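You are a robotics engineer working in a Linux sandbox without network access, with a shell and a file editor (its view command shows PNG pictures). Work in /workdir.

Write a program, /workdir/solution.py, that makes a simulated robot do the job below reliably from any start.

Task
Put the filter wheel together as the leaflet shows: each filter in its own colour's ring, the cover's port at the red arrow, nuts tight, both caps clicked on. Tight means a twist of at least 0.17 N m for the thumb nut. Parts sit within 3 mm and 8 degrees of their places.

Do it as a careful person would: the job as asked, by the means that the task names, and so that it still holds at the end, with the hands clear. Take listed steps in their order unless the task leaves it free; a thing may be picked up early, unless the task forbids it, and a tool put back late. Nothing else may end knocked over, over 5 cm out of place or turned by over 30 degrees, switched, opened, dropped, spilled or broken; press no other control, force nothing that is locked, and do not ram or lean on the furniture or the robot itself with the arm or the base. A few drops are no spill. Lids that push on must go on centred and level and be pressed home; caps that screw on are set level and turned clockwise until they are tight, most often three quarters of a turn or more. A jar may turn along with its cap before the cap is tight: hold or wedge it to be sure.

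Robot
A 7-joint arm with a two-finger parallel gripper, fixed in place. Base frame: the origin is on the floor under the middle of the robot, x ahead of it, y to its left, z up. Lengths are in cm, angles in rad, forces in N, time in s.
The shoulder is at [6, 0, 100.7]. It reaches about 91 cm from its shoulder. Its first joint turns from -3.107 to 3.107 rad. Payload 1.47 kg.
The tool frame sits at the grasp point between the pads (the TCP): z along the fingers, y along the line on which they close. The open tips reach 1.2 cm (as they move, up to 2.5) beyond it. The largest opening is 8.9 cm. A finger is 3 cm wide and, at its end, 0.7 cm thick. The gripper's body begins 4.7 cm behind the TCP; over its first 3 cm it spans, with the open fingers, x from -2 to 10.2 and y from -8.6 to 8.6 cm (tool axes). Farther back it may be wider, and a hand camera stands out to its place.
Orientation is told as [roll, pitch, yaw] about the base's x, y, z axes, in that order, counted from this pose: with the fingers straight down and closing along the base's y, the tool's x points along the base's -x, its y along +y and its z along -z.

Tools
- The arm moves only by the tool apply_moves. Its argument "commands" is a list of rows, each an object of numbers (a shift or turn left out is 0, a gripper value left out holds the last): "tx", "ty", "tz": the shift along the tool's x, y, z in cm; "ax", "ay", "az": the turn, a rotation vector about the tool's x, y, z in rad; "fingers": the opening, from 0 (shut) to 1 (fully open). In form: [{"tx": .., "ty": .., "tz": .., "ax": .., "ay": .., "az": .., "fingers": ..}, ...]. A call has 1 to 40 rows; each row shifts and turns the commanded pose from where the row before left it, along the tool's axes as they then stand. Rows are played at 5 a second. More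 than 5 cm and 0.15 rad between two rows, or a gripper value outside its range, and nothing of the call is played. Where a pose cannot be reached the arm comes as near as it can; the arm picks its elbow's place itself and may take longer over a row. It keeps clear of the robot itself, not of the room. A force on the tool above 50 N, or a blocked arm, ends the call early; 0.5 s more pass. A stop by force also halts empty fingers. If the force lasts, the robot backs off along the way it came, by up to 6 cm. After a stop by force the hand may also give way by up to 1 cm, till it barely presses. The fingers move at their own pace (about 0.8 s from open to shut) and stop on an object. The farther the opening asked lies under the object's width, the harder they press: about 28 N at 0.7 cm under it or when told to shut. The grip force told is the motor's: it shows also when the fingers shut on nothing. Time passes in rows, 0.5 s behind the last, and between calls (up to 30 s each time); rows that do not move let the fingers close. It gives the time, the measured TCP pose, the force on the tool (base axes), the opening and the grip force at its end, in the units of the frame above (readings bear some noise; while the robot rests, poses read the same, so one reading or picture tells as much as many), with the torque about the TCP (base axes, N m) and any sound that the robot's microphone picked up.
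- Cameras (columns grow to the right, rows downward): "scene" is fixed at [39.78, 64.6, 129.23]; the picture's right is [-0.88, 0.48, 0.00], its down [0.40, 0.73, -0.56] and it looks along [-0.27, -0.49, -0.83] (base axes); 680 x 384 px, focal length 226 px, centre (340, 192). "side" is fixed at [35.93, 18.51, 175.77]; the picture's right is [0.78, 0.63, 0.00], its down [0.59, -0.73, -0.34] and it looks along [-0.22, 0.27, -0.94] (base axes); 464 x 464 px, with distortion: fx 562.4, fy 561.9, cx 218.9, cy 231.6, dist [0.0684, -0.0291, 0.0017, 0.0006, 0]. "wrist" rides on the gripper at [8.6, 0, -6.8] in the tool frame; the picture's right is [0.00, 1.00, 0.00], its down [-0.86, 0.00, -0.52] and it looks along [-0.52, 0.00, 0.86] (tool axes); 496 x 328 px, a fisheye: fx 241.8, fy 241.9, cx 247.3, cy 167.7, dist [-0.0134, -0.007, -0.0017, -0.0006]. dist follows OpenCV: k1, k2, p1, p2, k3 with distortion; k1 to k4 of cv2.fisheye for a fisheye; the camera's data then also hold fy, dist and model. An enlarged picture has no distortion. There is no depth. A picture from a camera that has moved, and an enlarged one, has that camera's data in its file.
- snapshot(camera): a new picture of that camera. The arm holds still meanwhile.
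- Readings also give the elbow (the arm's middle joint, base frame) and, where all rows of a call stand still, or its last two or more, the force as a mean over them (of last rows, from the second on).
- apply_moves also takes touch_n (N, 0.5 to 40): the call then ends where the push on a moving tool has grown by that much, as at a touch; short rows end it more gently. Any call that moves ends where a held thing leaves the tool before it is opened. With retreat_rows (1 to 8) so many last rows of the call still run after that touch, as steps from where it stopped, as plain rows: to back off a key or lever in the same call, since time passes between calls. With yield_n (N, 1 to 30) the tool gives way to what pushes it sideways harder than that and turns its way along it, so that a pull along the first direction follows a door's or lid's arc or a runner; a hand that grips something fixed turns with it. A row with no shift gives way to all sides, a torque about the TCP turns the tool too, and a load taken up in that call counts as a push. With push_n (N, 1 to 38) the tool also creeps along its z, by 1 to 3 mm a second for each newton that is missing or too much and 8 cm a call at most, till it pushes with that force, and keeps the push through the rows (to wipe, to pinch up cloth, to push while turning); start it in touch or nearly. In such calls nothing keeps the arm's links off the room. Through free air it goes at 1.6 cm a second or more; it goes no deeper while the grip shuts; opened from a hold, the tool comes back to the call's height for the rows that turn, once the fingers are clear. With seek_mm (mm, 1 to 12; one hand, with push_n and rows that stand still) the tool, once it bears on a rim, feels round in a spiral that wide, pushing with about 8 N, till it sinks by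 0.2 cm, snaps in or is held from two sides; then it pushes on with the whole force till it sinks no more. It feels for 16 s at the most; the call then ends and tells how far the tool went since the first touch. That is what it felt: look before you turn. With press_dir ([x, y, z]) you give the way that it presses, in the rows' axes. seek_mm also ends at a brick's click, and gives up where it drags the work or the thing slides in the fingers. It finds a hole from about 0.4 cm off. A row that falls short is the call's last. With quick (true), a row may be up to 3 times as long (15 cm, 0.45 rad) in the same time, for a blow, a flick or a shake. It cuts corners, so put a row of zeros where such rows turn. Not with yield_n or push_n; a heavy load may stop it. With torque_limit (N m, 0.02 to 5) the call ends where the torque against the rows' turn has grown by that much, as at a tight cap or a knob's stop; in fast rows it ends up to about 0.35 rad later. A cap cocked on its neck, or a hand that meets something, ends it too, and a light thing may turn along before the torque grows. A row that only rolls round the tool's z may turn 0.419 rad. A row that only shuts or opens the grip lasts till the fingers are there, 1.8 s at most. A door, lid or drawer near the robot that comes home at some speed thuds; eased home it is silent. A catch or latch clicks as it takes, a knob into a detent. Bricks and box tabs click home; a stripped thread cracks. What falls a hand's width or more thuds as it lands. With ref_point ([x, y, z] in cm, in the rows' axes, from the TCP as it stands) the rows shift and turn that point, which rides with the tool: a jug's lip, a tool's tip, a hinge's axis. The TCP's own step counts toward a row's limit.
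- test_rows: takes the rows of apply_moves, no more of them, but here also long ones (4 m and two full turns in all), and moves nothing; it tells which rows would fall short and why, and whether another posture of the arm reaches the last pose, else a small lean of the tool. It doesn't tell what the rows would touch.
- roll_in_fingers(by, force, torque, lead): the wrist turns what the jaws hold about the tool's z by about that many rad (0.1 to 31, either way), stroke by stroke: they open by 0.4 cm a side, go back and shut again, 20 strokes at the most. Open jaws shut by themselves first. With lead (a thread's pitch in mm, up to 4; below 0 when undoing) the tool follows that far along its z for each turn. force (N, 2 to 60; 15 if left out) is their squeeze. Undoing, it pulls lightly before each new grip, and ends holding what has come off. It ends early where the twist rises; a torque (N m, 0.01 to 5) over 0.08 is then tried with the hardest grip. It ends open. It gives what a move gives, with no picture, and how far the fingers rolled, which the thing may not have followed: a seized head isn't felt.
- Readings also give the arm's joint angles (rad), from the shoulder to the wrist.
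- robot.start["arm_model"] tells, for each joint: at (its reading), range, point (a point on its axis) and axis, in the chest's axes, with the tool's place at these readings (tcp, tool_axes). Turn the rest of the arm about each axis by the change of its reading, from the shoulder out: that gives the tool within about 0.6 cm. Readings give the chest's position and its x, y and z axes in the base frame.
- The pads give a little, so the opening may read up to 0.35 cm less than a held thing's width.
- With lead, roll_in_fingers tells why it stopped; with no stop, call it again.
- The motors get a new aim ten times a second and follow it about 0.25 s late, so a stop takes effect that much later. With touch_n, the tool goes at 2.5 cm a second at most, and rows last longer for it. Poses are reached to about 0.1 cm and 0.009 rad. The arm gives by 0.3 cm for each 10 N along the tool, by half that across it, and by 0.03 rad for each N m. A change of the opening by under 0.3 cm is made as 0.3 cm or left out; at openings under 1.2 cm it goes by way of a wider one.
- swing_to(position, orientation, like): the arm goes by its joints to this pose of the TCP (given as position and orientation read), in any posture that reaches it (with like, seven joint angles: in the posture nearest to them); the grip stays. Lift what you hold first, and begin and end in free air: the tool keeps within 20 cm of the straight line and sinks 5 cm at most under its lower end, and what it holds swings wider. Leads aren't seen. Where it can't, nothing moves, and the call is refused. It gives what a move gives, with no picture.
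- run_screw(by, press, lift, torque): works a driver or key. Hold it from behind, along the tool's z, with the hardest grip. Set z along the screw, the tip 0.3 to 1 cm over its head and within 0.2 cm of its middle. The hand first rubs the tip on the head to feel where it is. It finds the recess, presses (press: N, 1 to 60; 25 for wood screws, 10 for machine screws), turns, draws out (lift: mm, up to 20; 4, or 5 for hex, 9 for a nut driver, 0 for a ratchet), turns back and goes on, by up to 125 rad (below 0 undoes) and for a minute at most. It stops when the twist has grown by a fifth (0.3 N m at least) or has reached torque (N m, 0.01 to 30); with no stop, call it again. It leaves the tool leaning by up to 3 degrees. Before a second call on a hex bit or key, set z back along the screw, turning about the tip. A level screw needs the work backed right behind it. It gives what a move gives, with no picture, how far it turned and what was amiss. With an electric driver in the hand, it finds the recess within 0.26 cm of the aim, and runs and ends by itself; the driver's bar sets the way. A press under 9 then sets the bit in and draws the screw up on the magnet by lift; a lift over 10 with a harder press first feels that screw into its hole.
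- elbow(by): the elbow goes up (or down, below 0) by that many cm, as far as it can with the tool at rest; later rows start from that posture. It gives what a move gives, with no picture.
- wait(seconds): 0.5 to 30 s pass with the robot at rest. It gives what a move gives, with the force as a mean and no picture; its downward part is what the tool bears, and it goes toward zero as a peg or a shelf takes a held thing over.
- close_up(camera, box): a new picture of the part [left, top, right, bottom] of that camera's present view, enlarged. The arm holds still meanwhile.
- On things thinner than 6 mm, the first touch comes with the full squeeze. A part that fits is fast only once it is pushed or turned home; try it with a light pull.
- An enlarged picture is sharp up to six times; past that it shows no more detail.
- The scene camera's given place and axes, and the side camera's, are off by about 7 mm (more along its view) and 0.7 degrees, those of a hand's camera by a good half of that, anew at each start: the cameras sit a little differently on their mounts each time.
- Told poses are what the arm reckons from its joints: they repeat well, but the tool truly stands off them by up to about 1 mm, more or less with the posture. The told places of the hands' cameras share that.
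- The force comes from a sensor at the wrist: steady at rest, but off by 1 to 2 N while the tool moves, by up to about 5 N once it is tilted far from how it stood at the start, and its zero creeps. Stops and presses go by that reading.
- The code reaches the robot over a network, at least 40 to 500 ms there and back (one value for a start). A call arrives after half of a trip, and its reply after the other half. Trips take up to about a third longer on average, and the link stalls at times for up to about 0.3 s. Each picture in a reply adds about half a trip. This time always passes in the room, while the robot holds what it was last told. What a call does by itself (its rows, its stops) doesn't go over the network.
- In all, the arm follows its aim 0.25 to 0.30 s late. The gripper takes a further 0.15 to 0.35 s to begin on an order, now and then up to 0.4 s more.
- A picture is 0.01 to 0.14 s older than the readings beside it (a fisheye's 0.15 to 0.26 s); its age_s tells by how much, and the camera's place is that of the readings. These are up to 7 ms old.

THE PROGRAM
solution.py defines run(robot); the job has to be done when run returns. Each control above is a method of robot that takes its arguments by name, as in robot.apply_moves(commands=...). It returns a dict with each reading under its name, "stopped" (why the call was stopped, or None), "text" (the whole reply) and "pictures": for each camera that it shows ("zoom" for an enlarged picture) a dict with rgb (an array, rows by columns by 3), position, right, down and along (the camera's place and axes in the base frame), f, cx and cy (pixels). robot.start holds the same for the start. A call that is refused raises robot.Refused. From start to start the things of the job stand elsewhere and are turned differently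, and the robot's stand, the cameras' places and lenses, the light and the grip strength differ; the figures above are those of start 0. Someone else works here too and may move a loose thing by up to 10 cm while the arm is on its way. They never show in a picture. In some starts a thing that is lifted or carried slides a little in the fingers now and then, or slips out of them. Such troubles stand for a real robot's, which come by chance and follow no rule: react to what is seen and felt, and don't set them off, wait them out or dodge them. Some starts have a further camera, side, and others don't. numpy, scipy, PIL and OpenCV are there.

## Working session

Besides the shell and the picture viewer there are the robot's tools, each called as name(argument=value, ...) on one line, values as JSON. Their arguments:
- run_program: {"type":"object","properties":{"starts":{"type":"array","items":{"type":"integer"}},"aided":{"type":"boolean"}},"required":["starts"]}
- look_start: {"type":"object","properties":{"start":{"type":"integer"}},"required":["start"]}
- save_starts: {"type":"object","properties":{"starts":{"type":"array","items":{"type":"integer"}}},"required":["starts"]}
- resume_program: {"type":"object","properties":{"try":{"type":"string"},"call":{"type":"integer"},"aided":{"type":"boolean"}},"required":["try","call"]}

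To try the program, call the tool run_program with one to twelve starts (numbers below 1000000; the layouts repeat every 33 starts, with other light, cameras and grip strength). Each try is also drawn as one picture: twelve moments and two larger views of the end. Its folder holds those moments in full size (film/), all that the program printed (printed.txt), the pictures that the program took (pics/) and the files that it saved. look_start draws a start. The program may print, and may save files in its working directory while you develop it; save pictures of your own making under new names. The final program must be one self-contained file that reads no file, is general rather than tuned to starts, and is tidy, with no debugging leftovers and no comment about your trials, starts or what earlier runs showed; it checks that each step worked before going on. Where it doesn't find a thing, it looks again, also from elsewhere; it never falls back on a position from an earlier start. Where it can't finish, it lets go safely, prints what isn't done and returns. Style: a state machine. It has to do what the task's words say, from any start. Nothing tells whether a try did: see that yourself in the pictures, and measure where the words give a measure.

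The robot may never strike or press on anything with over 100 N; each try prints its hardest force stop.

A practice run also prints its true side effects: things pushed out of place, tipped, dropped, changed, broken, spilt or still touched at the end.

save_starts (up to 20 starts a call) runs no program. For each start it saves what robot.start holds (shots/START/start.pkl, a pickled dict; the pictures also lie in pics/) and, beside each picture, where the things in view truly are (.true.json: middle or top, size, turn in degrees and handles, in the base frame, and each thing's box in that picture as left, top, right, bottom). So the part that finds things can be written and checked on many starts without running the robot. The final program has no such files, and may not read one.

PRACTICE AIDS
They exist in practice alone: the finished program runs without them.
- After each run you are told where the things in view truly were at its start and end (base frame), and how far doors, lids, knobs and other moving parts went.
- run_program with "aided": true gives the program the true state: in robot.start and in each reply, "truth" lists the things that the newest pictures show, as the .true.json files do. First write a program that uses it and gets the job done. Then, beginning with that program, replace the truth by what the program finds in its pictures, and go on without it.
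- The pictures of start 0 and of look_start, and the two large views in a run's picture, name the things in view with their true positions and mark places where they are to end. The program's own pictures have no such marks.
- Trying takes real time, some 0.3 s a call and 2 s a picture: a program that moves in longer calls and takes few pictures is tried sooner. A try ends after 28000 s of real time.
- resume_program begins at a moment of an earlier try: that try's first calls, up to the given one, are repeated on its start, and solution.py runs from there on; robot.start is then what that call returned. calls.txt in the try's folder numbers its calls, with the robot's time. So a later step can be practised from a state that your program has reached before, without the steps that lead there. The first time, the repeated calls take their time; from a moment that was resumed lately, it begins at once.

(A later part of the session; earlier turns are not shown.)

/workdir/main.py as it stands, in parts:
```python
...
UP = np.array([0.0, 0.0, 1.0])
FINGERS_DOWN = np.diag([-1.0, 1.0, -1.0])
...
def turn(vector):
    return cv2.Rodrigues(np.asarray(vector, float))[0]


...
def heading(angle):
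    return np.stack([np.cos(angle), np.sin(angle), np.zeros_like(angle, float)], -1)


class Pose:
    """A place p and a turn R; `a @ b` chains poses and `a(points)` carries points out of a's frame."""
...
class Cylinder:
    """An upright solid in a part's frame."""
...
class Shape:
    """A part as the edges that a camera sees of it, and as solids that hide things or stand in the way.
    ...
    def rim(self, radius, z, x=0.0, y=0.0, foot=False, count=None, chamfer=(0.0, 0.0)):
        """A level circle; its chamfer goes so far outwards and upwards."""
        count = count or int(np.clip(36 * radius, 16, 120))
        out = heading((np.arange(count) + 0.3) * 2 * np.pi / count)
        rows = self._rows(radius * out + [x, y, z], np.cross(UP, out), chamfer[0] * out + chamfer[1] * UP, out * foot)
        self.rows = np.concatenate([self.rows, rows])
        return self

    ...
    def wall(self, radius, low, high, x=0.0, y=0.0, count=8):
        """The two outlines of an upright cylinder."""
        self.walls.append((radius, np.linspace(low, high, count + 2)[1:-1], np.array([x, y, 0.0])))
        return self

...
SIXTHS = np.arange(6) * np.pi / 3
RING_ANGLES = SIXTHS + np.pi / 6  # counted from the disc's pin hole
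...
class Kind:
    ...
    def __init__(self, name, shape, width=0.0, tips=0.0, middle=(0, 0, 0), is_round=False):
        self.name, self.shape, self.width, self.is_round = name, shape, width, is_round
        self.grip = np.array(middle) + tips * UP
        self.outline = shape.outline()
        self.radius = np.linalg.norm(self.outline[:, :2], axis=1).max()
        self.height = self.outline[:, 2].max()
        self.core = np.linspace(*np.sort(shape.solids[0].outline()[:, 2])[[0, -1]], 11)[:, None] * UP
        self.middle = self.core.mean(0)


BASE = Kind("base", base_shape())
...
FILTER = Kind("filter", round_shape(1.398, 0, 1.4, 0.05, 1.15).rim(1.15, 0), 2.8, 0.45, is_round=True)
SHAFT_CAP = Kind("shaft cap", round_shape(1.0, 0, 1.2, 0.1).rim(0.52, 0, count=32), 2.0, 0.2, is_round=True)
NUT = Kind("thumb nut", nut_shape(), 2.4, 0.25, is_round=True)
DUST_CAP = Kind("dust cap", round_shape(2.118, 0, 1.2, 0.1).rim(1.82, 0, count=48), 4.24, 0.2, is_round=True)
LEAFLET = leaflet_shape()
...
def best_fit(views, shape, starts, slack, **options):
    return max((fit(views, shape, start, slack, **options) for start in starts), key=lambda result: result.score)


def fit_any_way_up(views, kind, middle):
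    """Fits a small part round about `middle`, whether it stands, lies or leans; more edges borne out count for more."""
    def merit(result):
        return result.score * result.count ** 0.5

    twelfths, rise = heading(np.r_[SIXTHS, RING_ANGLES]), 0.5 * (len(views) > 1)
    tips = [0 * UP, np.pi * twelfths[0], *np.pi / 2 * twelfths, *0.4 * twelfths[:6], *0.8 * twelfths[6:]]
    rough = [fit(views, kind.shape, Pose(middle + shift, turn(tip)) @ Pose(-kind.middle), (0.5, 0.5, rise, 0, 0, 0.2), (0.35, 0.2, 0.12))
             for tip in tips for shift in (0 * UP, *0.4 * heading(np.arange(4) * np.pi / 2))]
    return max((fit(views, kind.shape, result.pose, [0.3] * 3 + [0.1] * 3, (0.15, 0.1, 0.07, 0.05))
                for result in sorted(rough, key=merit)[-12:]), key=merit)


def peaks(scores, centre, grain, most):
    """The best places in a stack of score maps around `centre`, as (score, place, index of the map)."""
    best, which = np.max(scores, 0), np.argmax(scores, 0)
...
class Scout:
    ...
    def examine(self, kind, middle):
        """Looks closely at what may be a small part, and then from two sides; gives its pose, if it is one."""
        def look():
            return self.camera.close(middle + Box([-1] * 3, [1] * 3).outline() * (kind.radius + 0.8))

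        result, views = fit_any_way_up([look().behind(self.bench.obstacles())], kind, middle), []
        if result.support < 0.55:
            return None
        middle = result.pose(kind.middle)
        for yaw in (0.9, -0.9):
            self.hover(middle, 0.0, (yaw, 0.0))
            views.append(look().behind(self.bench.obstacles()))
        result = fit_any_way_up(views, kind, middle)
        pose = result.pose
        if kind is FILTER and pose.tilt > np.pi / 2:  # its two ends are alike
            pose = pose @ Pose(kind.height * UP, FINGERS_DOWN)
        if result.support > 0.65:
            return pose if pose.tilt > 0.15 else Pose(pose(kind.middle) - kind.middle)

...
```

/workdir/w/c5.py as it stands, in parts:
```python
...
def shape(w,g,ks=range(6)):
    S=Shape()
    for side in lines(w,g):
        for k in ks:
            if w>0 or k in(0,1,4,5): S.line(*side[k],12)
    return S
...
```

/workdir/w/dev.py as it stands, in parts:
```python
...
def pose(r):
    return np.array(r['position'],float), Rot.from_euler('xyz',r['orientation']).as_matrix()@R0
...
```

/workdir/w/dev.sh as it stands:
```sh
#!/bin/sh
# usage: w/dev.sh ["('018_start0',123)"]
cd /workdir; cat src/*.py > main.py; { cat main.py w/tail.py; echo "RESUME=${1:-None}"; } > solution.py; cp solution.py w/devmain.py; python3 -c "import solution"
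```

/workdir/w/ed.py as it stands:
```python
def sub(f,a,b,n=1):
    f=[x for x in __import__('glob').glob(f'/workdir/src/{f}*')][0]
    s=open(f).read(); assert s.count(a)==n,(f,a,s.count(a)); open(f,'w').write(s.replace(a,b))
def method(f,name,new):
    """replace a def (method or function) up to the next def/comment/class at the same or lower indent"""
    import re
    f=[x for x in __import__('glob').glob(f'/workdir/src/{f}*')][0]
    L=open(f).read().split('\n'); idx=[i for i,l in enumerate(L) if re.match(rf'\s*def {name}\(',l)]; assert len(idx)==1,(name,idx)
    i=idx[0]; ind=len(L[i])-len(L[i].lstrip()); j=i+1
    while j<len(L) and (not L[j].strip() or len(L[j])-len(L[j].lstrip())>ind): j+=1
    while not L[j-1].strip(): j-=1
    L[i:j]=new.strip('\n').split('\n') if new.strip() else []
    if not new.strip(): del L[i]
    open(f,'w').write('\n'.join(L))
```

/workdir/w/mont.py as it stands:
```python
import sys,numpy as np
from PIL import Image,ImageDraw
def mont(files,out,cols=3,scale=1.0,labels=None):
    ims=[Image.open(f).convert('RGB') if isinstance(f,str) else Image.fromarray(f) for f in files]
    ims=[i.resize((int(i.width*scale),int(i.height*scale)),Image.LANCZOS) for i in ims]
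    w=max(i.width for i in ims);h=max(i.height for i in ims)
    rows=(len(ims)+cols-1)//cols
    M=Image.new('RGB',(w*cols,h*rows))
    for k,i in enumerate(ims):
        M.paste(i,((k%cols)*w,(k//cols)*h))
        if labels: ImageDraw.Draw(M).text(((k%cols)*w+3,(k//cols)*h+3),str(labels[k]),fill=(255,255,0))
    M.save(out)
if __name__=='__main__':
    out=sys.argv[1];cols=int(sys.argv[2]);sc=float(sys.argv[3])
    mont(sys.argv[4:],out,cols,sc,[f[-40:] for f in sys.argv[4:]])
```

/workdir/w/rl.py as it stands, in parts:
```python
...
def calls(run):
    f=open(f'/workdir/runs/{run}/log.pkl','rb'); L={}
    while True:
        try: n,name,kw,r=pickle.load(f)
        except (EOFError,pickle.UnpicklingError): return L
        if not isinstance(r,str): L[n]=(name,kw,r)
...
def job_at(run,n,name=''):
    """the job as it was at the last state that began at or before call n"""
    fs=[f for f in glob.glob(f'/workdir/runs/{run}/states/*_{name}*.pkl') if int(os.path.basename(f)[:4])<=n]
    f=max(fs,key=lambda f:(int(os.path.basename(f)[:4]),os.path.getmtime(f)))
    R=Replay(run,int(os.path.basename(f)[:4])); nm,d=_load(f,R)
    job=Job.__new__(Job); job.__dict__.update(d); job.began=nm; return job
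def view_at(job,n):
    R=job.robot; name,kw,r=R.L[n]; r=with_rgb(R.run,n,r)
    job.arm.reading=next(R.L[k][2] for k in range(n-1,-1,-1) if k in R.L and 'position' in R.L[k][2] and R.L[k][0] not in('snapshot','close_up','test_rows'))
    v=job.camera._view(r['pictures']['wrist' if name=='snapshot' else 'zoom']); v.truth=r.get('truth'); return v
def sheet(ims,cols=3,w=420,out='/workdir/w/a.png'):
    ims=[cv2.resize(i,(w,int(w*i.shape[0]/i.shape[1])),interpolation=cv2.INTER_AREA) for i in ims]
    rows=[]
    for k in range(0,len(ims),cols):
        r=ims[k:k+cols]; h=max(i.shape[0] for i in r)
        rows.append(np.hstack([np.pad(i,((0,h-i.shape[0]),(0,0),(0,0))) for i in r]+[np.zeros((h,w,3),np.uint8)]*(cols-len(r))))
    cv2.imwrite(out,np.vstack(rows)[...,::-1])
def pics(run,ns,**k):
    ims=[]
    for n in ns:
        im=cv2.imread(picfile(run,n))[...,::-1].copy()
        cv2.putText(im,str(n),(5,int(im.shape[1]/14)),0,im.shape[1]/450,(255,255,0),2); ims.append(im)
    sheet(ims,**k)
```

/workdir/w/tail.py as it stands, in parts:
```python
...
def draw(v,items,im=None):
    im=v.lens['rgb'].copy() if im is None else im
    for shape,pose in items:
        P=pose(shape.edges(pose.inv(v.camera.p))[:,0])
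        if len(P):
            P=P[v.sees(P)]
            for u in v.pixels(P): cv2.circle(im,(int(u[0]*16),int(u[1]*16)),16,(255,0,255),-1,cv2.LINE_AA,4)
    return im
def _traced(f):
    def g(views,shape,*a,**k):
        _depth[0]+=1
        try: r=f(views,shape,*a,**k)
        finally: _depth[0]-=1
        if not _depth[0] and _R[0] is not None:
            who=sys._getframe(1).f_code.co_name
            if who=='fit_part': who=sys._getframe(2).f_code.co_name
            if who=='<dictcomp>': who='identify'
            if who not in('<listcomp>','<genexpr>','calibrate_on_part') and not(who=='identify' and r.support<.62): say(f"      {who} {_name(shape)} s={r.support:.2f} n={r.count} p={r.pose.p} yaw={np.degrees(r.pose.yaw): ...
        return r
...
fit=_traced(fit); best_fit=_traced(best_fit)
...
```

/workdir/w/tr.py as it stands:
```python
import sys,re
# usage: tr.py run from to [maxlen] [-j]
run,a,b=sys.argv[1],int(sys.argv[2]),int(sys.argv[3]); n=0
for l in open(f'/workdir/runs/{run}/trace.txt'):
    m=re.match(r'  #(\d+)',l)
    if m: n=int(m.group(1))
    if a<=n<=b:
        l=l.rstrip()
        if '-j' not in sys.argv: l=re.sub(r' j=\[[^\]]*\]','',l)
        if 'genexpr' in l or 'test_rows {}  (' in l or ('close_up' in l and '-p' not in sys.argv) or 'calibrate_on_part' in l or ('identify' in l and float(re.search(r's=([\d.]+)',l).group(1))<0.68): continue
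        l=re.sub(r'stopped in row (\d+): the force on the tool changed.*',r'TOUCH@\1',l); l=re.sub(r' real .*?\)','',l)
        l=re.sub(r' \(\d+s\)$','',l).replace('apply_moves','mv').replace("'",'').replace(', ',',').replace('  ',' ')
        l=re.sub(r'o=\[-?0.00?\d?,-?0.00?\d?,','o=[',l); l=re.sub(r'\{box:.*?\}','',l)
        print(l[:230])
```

```bash
cd /workdir; sed -i "s/if who not in('<listcomp>','<genexpr>','calibrate_on_part')/if who not in('<listcomp>','<genexpr>','calibrate_on_part','fit_any_way_up')/" w/tail.py; sed -i "s/if 'genexpr' in l or/if 'genexpr' in l or '  fit_any_way_up' in l or/" w/tr.py; python3 w/tr.py 020_start28 55 100 -p; cat w/s4.py; cat w/s5.py
```

```text
 #55 mv[2] t=125.7 p=[24.58,61.22,76.96] o=[0.0,-0.298,-2.787] F=[-0.5,-0.04,0.36] w=4.2/23.6 
 #56 mv[4] {touch_n: 7.0} t=127.4 p=[24.61,61.23,77.98] o=[0.0,-0.298,-2.787] F=[-0.6,0.2,0.0] w=4.2/23.7 
== TURN_OVER @56 [dust cap] hold=[ 1.05 -0.  2.64] [-0.41 0.07 -2.76]
  tip 2 lean of grip -0.2979999599041435
 #58 mv[29] t=137.4 p=[34.4,41.46,78.97] o=[0.007,1.262,-0.541] F=[0.0,2.1,1.2] w=4.23/24.1 
 #59 mv[15] {touch_n: 4.0} t=140.5 p=[34.36,41.5,76.72] o=[0.005,1.257,-0.546] F=[-0.2,1.8,2.5] w=4.23/23.5 [TOUCH@11
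 #60 mv[2] t=142.2 p=[34.35,41.49,76.72] o=[0.005,1.257,-0.544] F=[-0.23,1.91,1.83] w=4.91/0.0 
 #61 close_up  
== RECOVER @61 [dust cap]
 #62 mv[9] t=145.4 p=[34.28,41.51,88.38] o=[0.005,1.257,-0.544] F=[-0.29,1.97,1.69] w=4.91/0.0 
== APPROACH @62 [dust cap]
== SEARCH @62 [dust cap]
 #64 mv[22] t=152.2 p=[31.96,42.94,100.12] o=[-1.784] F=[-0.21,-0.52,-0.37] w=4.91/0.1 
 #65 snapshot {} 
 #66 close_up  
 #68 mv[12] t=167.5 p=[35.08,41.48,88.41] o=[-0.757] F=[0.0,-0.1,-0.34] w=4.91/0.0 
 #69 close_up  
 #71 mv[17] t=173.7 p=[35.08,41.48,88.42] o=[-2.555] F=[-0.08,-0.25,-0.34] w=4.91/0.0 
 #72 close_up  
== APPROACH @72 [dust cap]
 #73 mv[15] t=195.8 p=[35.08,41.14,88.42] o=[0.003,-0.3,2.602] F=[-0.47,0.41,0.2] w=5.41/0.1 
 #74 close_up  
   confirm DUST_CAP s=0.57 n=135 p=[35.48 40.9 75.69] yaw=-4.0 tilt=3.139
   confirm DUST_CAP s=0.57 n=135 p=[35.48 40.9 75.69] yaw=-4.0 tilt=3.139
!! TROUBLE the part is not where it was
== RECOVER @74 [dust cap]
 #75 mv[4] t=199.0 p=[35.08,41.14,88.43] o=[0.003,-0.3,2.602] F=[-0.43,0.35,0.36] w=5.41/0.1 
== APPROACH @75 [dust cap]
== SEARCH @75 [dust cap]
 #77 mv[20] t=205.3 p=[35.23,41.03,100.1] o=[-1.859] F=[-0.36,-0.17,-0.32] w=5.41/0.0 
 #78 snapshot {} 
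 #79 close_up  
 #81 mv[12] t=218.8 p=[35.18,41.09,88.42] o=[-0.754] F=[-0.3,-0.23,-0.35] w=5.41/0.0 
 #82 close_up  
 #84 mv[17] t=225.0 p=[35.26,41.08,88.39] o=[-2.553] F=[-0.38,-0.43,-0.5] w=5.41/0.0 
 #85 close_up  
== APPROACH @85 [dust cap]
 #86 mv[14] t=247.3 p=[35.2,40.83,88.48] o=[0.003,-0.3,-1.512] F=[-0.79,-0.46,-0.58] w=5.41/0.1 
 #87 close_up  
   confirm DUST_CAP s=0.66 n=135 p=[35.07 42.35 77.46] yaw=-7.3 tilt=3.131
   confirm DUST_CAP s=0.66 n=135 p=[35.07 42.35 77.46] yaw=-7.3 tilt=3.131
== GRASP @87 [dust cap]
 #88 mv[26] {touch_n: 5.0} t=255.4 p=[35.2,40.88,77.91] o=[0.003,-0.3,-1.482] F=[-0.76,-0.53,-0.49] w=5.41/0.1 
 #89 close_up  
   confirm DUST_CAP s=0.69 n=135 p=[35.2 41.05 75.31] yaw=-7.4 tilt=3.131
   confirm DUST_CAP s=0.70 n=135 p=[35.2 41.05 75.31] yaw=-7.2 tilt=3.131
 #90 mv[9] {touch_n: 5.0} t=271.3 p=[35.2,40.87,77.1] o=[0.003,-0.3,-1.482] F=[-1.06,-0.7,-0.15] w=5.41/0.0 
 #91 mv[2] t=273.2 p=[35.22,40.87,77.02] o=[0.003,-0.3,-1.482] F=[-1.12,-0.5,-0.04] w=4.11/24.1 
 #92 mv[4] {touch_n: 7.0} t=274.8 p=[35.24,40.88,78.07] o=[0.003,-0.298,-1.482] F=[-0.9,-0.5,-0.7] w=4.11/24.1 
== TURN_OVER @92 [dust cap] hold=[0.68 0.  1.58] [ 2.29 -1.85 -0.34]
  tip 1 lean of grip 2.8517911683455672
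 #94 mv[19] t=282.3 p=[38.88,43.27,79.05] o=[-0.005,1.26,-0.613] F=[-0.4,2.0,1.2] w=4.11/24.2 
 #95 mv[15] {touch_n: 4.0} t=285.3 p=[38.88,43.22,76.71] o=[-0.009,1.257,-0.618] F=[0.0,1.7,2.0] w=4.11/24.0 [TOUCH@11
 #96 mv[2] t=286.9 p=[38.88,43.23,76.71] o=[-0.009,1.257,-0.618] F=[-0.09,1.94,1.59] w=4.96/0.0 
 #97 close_up  
== RECOVER @97 [dust cap]
 #98 mv[9] t=290.1 p=[38.87,43.26,88.43] o=[-0.009,1.257,-0.618] F=[-0.23,1.83,1.66] w=4.96/0.1 
== APPROACH @98 [dust cap]
== SEARCH @98 [dust cap]
 #100 mv[23] t=297.1 p=[37.52,44.34,100.09] o=[-1.876] F=[-0.17,-0.59,-0.24] w=4.96/0.1 
exec(open('/workdir/w/rl.py').read())
import time
run='019_start31'; job=job_at(run,545,'search'); b=job.bench
col=tint(np.array([235,195,80.]))
for n in (548,552):
    v=view_at(job,n); c=np.r_[v.camera.p[:2],b.height]
    print([(round(s,2),p[:2].round(1).tolist()) for s,p,_ in locate_colour(v,col,NUT.radius,c,.8*(v.camera.p-c)[2],6)])
ims=[]
for ns in ((549,),(553,),(556,),(549,556),(553,564)):
    vs=[view_at(job,n) for n in ns]; t=time.time()
    r=fit_any_way_up(vs,NUT,np.array([46.5,44.2,75.0])); print(ns,round(r.support,2),round(r.score,2),r.count,r.pose.p,round(r.pose.tilt,2),round(time.time()-t,1))
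    ims.append(draw(vs[-1],[(NUT.shape,r.pose)]))
sheet([cv2.resize(i[i.shape[0]//4:-i.shape[0]//4,i.shape[1]//4:-i.shape[1]//4],None,fx=3,fy=3,interpolation=cv2.INTER_CUBIC) for i in ims[2:]],3,420)
exec(open('/workdir/w/rl.py').read())
run='019_start31'; job=job_at(run,545,'search'); b=job.bench
vs=[view_at(job,n) for n in (549,553,556,564)]
p0=Pose([46.37,44.38,75.58],FINGERS_DOWN)
body=Shape(Cylinder(1.19,.4,1.4)).rim(1.19,.4,count=48).rim(1.19,1.4,count=48).wall(1.19,.4,1.4)
ps=[fit([v],body,p0,(.3,.3,0,0,0,0),(.15,.1,.05)) for v in vs]; print([(round(r.score,2),r.pose.p.round(2).tolist()) for r in ps])
for z in (-.05,0,.05):
  for r in (.36,.38,.4,.42,.68,.7,.72,.74,.76):
    sh=Shape().rim(r,z,count=32)
    print(f'{np.mean([fit([v],sh,q.pose,[0]*6,(.05,)).score for v,q in zip(vs,ps)]):.2f}',end=' ')
  print(z)
```

```bash
cd /workdir; cat > /tmp/a.py <<'E'
exec(open('/workdir/w/rl.py').read())
L=calls('020_start28')
ns=[n for n in range(60,92) if n in L and L[n][0]=='close_up']
print(ns)
pics('020_start28',ns[:9],cols=3,w=400)
E
python3 /tmp/a.py
```

```text
[61, 66, 69, 72, 74, 79, 82, 85, 87, 89]
```

View /workdir/w/a.png

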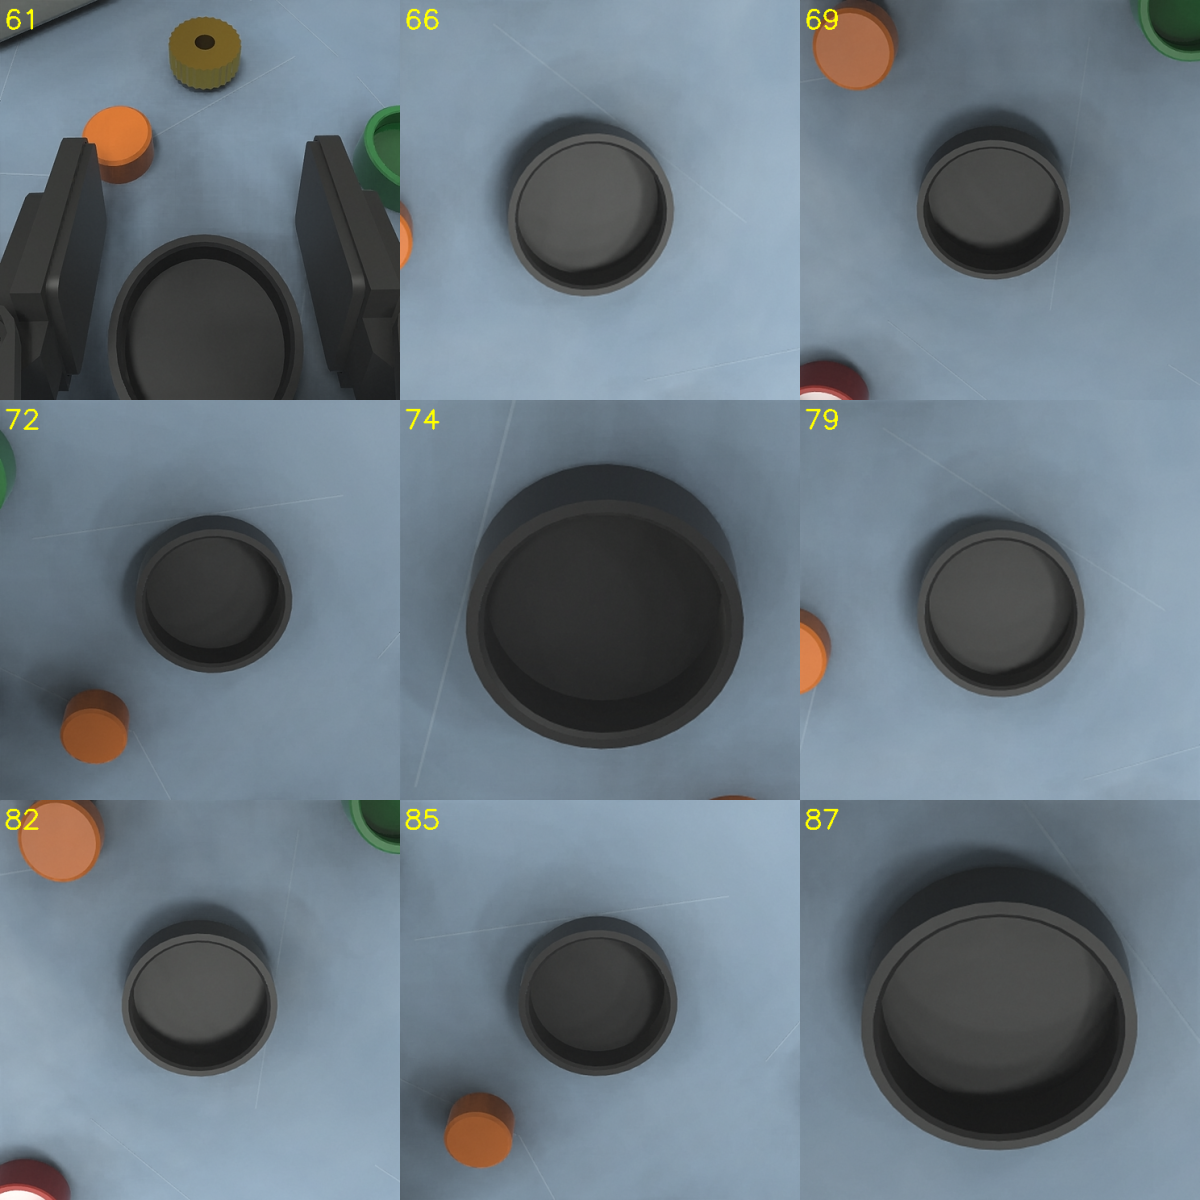

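```bash
cd /workdir; cat > w/s6.py <<'E'
exec(open('/workdir/w/rl.py').read())
def tune(run,at,ns,kind,R,H,p0,rs):
    job=job_at(run,at); vs=[view_at(job,n) for n in ns]
    body=Shape(Cylinder(R,0,H-.1)).rim(R,0,count=48).rim(R,H-.1,count=48,foot=True).wall(R,0,H)
    ps=[best_fit([v],body,[Pose(np.array(p0)+[x,y,0],FINGERS_DOWN) for x in (-.3,0,.3) for y in (-.3,0,.3)],(.3,.3,0.1,0,0,0),reaches=(.15,.1,.05)) for v in vs]; print([(round(r.score,2),r.pose.p.round(2).tolist()) for r in ps])
    print(rs)
    for z in (-.05,0,.05,.1):
      for r in rs:
        sh=Shape().rim(r,z,count=32)
        print(f'{np.mean([fit([v],sh,q.pose,[0]*6,(.05,)).score for v,q in zip(vs,ps)]):.2f}',end=' ')
      print(z)
    return vs,ps
vs,ps=tune('020_start28',75,(69,72,74,82,85,87),DUST_CAP,2.118,1.2,[35.2,41.05,75.31],np.arange(1.8,2.0,.02))
L=calls('020_start2'); print([n for n in range(80,110) if n in L and L[n][0]=='close_up'])
pics('020_start2',[n for n in range(80,110) if n in L and L[n][0]=='close_up'][:8],cols=4,w=300)
E
python3 w/s6.py; python3 w/tr.py 020_start2 84 108 -p
```

```text
[(np.float64(0.88), [35.2, 41.04, 75.34]), (np.float64(0.89), [35.19, 41.04, 75.34]), (np.float64(0.95), [35.23, 41.04, 75.34]), (np.float64(0.91), [35.23, 41.02, 75.34]), (np.float64(0.92), [35.2, 41.05, 75.33]), (np.float64(0.89), [35.18, 41.05, 75.31])]
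[1.8  1.82 1.84 1.86 1.88 1.9  1.92 1.94 1.96 1.98]
0.29 0.19 0.11 0.11 0.23 0.42 0.62 0.62 0.37 0.11 -0.05
0.33 0.35 0.26 0.21 0.16 0.16 0.62 0.90 0.38 0.05 0
0.08 0.33 0.57 0.39 0.10 0.23 0.52 0.58 0.47 0.23 0.05
0.04 0.19 0.48 0.51 0.36 0.39 0.36 0.29 0.29 0.32 0.1
[80, 88, 93, 96, 99, 102, 104]
 #85 mv[12] t=194.6 p=[39.36,46.37,79.11] o=[0.009,1.265,-0.585] F=[-0.2,0.1,-0.1] w=2.01/23.3 
 #86 mv[15] {touch_n: 4.0} t=197.4 p=[39.37,46.41,76.69] o=[0.004,1.26,-0.59] F=[0.3,0.5,1.1] w=2.01/23.3 [TOUCH@12
 #87 mv[2] t=198.8 p=[39.37,46.41,76.69] o=[0.005,1.26,-0.588] F=[0.01,0.16,0.58] w=2.72/0.1 
 #88 close_up  
== RECOVER @88 [shaft cap]
 #89 mv[9] t=201.3 p=[39.32,46.33,88.44] o=[0.005,1.262,-0.588] F=[0.16,0.05,0.3] w=2.72/0.1 
== APPROACH @89 [shaft cap]
== SEARCH @89 [shaft cap]
 #91 mv[23] t=207.2 p=[37.69,47.38,100.08] o=[-1.872] F=[-0.27,0.0,0.24] w=2.72/0.0 
 #92 snapshot {} 
 #93 close_up  
 #95 mv[12] t=222.4 p=[37.8,47.44,88.49] o=[-0.827] F=[-0.03,0.3,0.0] w=2.72/0.1 
 #96 close_up  
 #98 mv[17] t=227.8 p=[37.78,47.49,88.42] o=[-2.623] F=[-0.09,0.21,0.24] w=2.72/0.0 
 #99 close_up  
== APPROACH @99 [shaft cap]
 #101 mv[8] t=252.3 p=[38.2,47.83,88.43] o=[-0.005,-0.094,-2.3] F=[0.0,0.45,0.33] w=3.23/0.0 
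 #102 close_up  
   confirm SHAFT_CAP s=0.92 n=122 p=[37.85 47.44 75.32] yaw=-8.6 tilt=3.134
== GRASP @102 [shaft cap]
 #103 mv[26] {touch_n: 5.0} t=258.5 p=[38.25,47.9,77.63] o=[-0.005,-0.094,-2.3] F=[0.0,0.17,0.15] w=3.23/0.0 
 #104 close_up  
   confirm SHAFT_CAP s=0.82 n=122 p=[37.83 47.42 75.27] yaw=-8.7 tilt=3.134
   confirm SHAFT_CAP s=0.82 n=122 p=[37.83 47.42 75.27] yaw=-8.7 tilt=3.134
 #105 mv[8] {touch_n: 5.0} t=272.3 p=[38.25,47.91,76.96] o=[-0.005,-0.094,-2.3] F=[0.08,0.25,0.12] w=3.23/0.0 
 #106 mv[2] t=273.7 p=[38.25,47.91,76.96] o=[-0.005,-0.094,-2.309] F=[0.0,0.28,0.31] w=2.01/22.2 
 #107 mv[4] {touch_n: 7.0} t=275.1 p=[38.22,47.91,78.01] o=[-0.005,-0.094,-2.309] F=[0.1,0.3,0.3] w=2.01/21.6 
== TURN_OVER @107 [shaft cap] hold=[-0.48 -0.  1.74] [ 1.45 -2.7 -0.06]
  tip 0 lean of grip 3.0547014372638435
```

View /workdir/w/a.png

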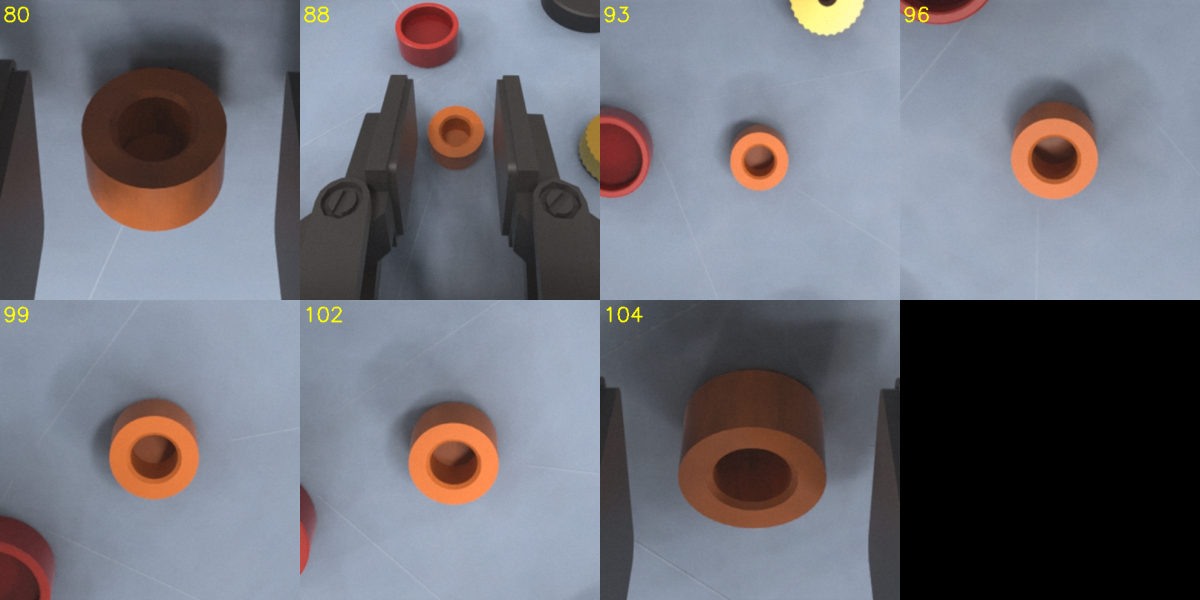

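```bash
cd /workdir; cat > /tmp/e.py <<'E'
exec(open('/workdir/w/ed.py').read())
sub('20','.rim(0.52, 0, count=32), 2.0','.rim(0.62, 0, count=32, chamfer=(-0.1, 0.1)), 2.0')
sub('20','.rim(1.82, 0, count=48), 4.24','.rim(1.935, 0, count=48, chamfer=(-0.1, 0.1)), 4.24')
sub('30','for tip in tips for shift in (0 * UP, *0.4 * heading(np.arange(4) * np.pi / 2))]','for tip in tips for shift in (0 * UP, *0.55 * twelfths[:6])]')
E
python3 /tmp/e.py; cat src/*.py > main.py; cat > w/s7.py <<'E'
exec(open('/workdir/w/rl.py').read())
import time
for run,at,kind,mid,sets in (('020_start28',75,DUST_CAP,[35.0,41.3,74.9],((66,),(69,72),(82,85))),('020_start2',89,SHAFT_CAP,[37.6,47.2,74.9],((93,),(96,99)))):
    job=job_at(run,at)
    for ns in sets:
        vs=[view_at(job,n) for n in ns]; t=time.time()
        r=fit_any_way_up(vs,kind,np.array(mid)); 
        u=best_fit(vs,kind.shape,[Pose(r.pose(kind.middle)-kind.middle)],[.3]*3+[.1]*3,reaches=(.15,.1,.07,.05))
        print(ns,round(r.support,2),round(r.score,2),r.count,round(r.score*r.count**.5,1),r.pose.p,round(r.pose.tilt,2),'upright',round(u.score*u.count**.5,1),round(time.time()-t,1))
E
python3 w/s7.py; sh w/dev.sh
```

```text
(66,) 0.7 0.51 84 4.6 [35.27 41.37 74.61] 0.37 upright 3.1 10.0
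(69, 72) 0.95 0.91 162 11.6 [35.19 41.05 74.25] 0.01 upright 11.6 18.4
(82, 85) 0.97 0.81 163 10.3 [35.2  41.04 74.3 ] 0.01 upright 10.2 18.1
(93,) 0.98 0.88 122 9.7 [37.82 47.42 75.4 ] 3.14 upright 8.5 10.2
(96, 99) 0.95 0.9 244 14.0 [37.82 47.42 75.28] 3.14 upright 11.5 17.7
```

```bash
cd /workdir; cat > /tmp/a.py <<'E'
exec(open('/workdir/w/rl.py').read())
job=job_at('020_start28',75); kind=DUST_CAP; ims=[]
for ns in ((69,72),(82,85)):
    vs=[view_at(job,n) for n in ns]
    for reaches in ((.15,.1,.07,.05),(.35,.2,.12),(.35,.2,.12,.15,.1,.07,.05)):
      for d in (0,.3):
        r=fit(vs,kind.shape,Pose([35.2+d,41.05,75.33],FINGERS_DOWN),[.3]*3+[.1]*3,reaches)
        print(ns,reaches,d,round(r.support,2),round(r.score,2),r.count,round(r.score*r.count**.5,1),r.pose.p,round(r.pose.tilt,2))
    r=fit(vs,kind.shape,Pose([35.2,41.05,75.33],FINGERS_DOWN),[.3]*3+[.1]*3,(.1,.05))
    ims+= [draw(v,[(kind.shape,r.pose)]) for v in vs]
sheet([cv2.resize(i[i.shape[0]//4:-i.shape[0]//4,i.shape[1]//4:-i.shape[1]//4],None,fx=3,fy=3,interpolation=cv2.INTER_CUBIC) for i in ims[:2]],2,520)
E
python3 /tmp/a.py
```

```text
(69, 72) (0.15, 0.1, 0.07, 0.05) 0 0.96 0.92 271 15.2 [35.19 41.04 75.36] 3.14
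(69, 72) (0.15, 0.1, 0.07, 0.05) 0.3 0.45 0.28 272 4.6 [35.47 41.02 75.25] 3.09
(69, 72) (0.35, 0.2, 0.12) 0 0.96 0.93 270 15.3 [35.19 41.04 75.36] 3.14
(69, 72) (0.35, 0.2, 0.12) 0.3 0.45 0.29 269 4.8 [35.39 41.11 75.43] 3.04
(69, 72) (0.35, 0.2, 0.12, 0.15, 0.1, 0.07, 0.05) 0 0.96 0.92 271 15.1 [35.19 41.04 75.36] 3.14
(69, 72) (0.35, 0.2, 0.12, 0.15, 0.1, 0.07, 0.05) 0.3 0.6 0.45 269 7.4 [35.35 41.18 75.55] 3.04
(82, 85) (0.15, 0.1, 0.07, 0.05) 0 0.97 0.79 270 13.1 [35.21 41.04 75.38] 3.14
(82, 85) (0.15, 0.1, 0.07, 0.05) 0.3 0.44 0.3 271 4.9 [35.48 41.04 75.23] 3.09
(82, 85) (0.35, 0.2, 0.12) 0 0.98 0.8 270 13.2 [35.21 41.04 75.38] 3.14
(82, 85) (0.35, 0.2, 0.12) 0.3 0.48 0.29 269 4.8 [35.37 41.1  75.45] 3.06
(82, 85) (0.35, 0.2, 0.12, 0.15, 0.1, 0.07, 0.05) 0 0.97 0.8 270 13.1 [35.21 41.04 75.38] 3.14
(82, 85) (0.35, 0.2, 0.12, 0.15, 0.1, 0.07, 0.05) 0.3 0.59 0.44 268 7.2 [35.34 41.12 75.44] 3.03
```

View /workdir/w/a.png

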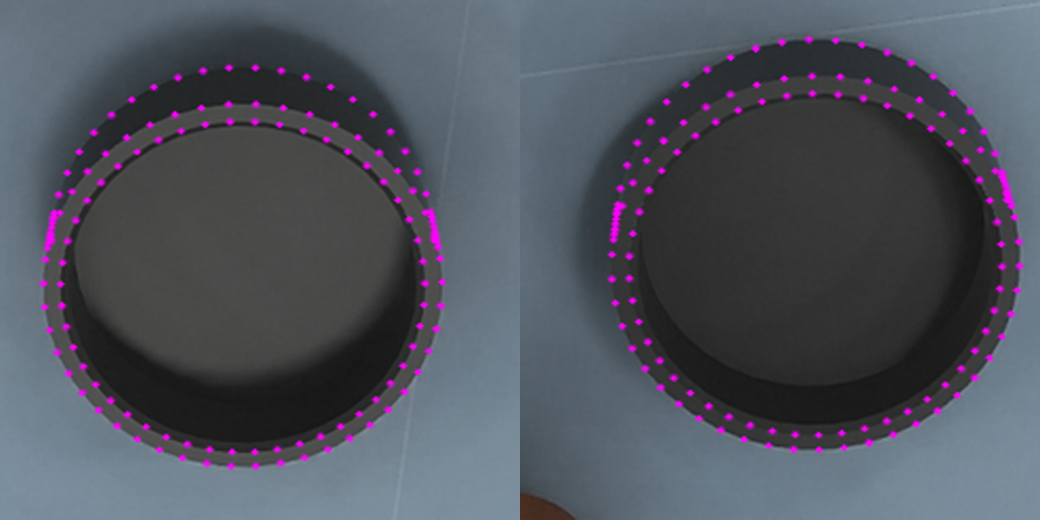

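```bash
cd /workdir; cat > /tmp/e.py <<'E'
exec(open('/workdir/w/ed.py').read())
method('30','fit_any_way_up','''
def fit_any_way_up(views, kind, middle):
    """Fits a small part round about `middle`, whether it stands, lies or leans; more edges borne out count for more."""
    def merit(result):
        return result.score * result.count ** 0.5

    twelfths, rise = heading(np.r_[SIXTHS, RING_ANGLES]), 0.5 * (len(views) > 1)
    shifts = [0 * UP, *0.55 * twelfths[:6]]
    starts = [*itertools.product([*shifts, *0.3 * twelfths[6:], *0.85 * twelfths[6:]], [0 * UP, np.pi * twelfths[0]]),
              *itertools.product(shifts, [*np.pi / 2 * twelfths, *0.4 * twelfths[:6], *0.8 * twelfths[6:]])]
    rough = [fit(views, kind.shape, Pose(middle + shift, turn(tip)) @ Pose(-kind.middle), (0.5, 0.5, rise, 0, 0, 0.2), (0.35, 0.2, 0.12))
             for shift, tip in starts]
    return max((fit(views, kind.shape, result.pose @ end, [0.3] * 3 + [0.1] * 3, (0.15, 0.1, 0.07, 0.05))
                for result in sorted(rough, key=merit)[-10:] for end in (Pose(), kind.end_for_end)), key=merit)
''')
sub('20','''        self.middle = self.core.mean(0)
''','''        self.middle = self.core.mean(0)
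        self.end_for_end = Pose(2 * self.middle, FINGERS_DOWN)
''')
sub('50','pose = pose @ Pose(kind.height * UP, FINGERS_DOWN)','pose = pose @ Pose(kind.height * UP, FINGERS_DOWN)')
E
python3 /tmp/e.py; cat src/*.py > main.py; python3 w/s7.py; sh w/dev.sh
```

```text
(66,) 0.94 0.88 136 10.3 [35.22 41.07 75.43] 3.13 upright 7.5 13.1
(69, 72) 0.98 0.94 270 15.4 [35.19 41.04 75.36] 3.14 upright 11.6 21.0
(82, 85) 0.98 0.8 269 13.1 [35.21 41.04 75.38] 3.14 upright 10.0 23.4
(93,) 0.98 0.88 122 9.7 [37.82 47.42 75.4 ] 3.14 upright 8.5 12.4
(96, 99) 0.94 0.9 244 14.0 [37.82 47.42 75.28] 3.14 upright 11.5 26.0
```

```bash
cd /workdir; cat > /tmp/e.py <<'E'
exec(open('/workdir/w/ed.py').read())
sub('50','pose = pose @ Pose(kind.height * UP, FINGERS_DOWN)','pose = pose @ kind.end_for_end')
E
python3 /tmp/e.py; sh w/dev.sh; rm -rf w/src_021; cp -r src w/src_021
```

```text
(no output)
```

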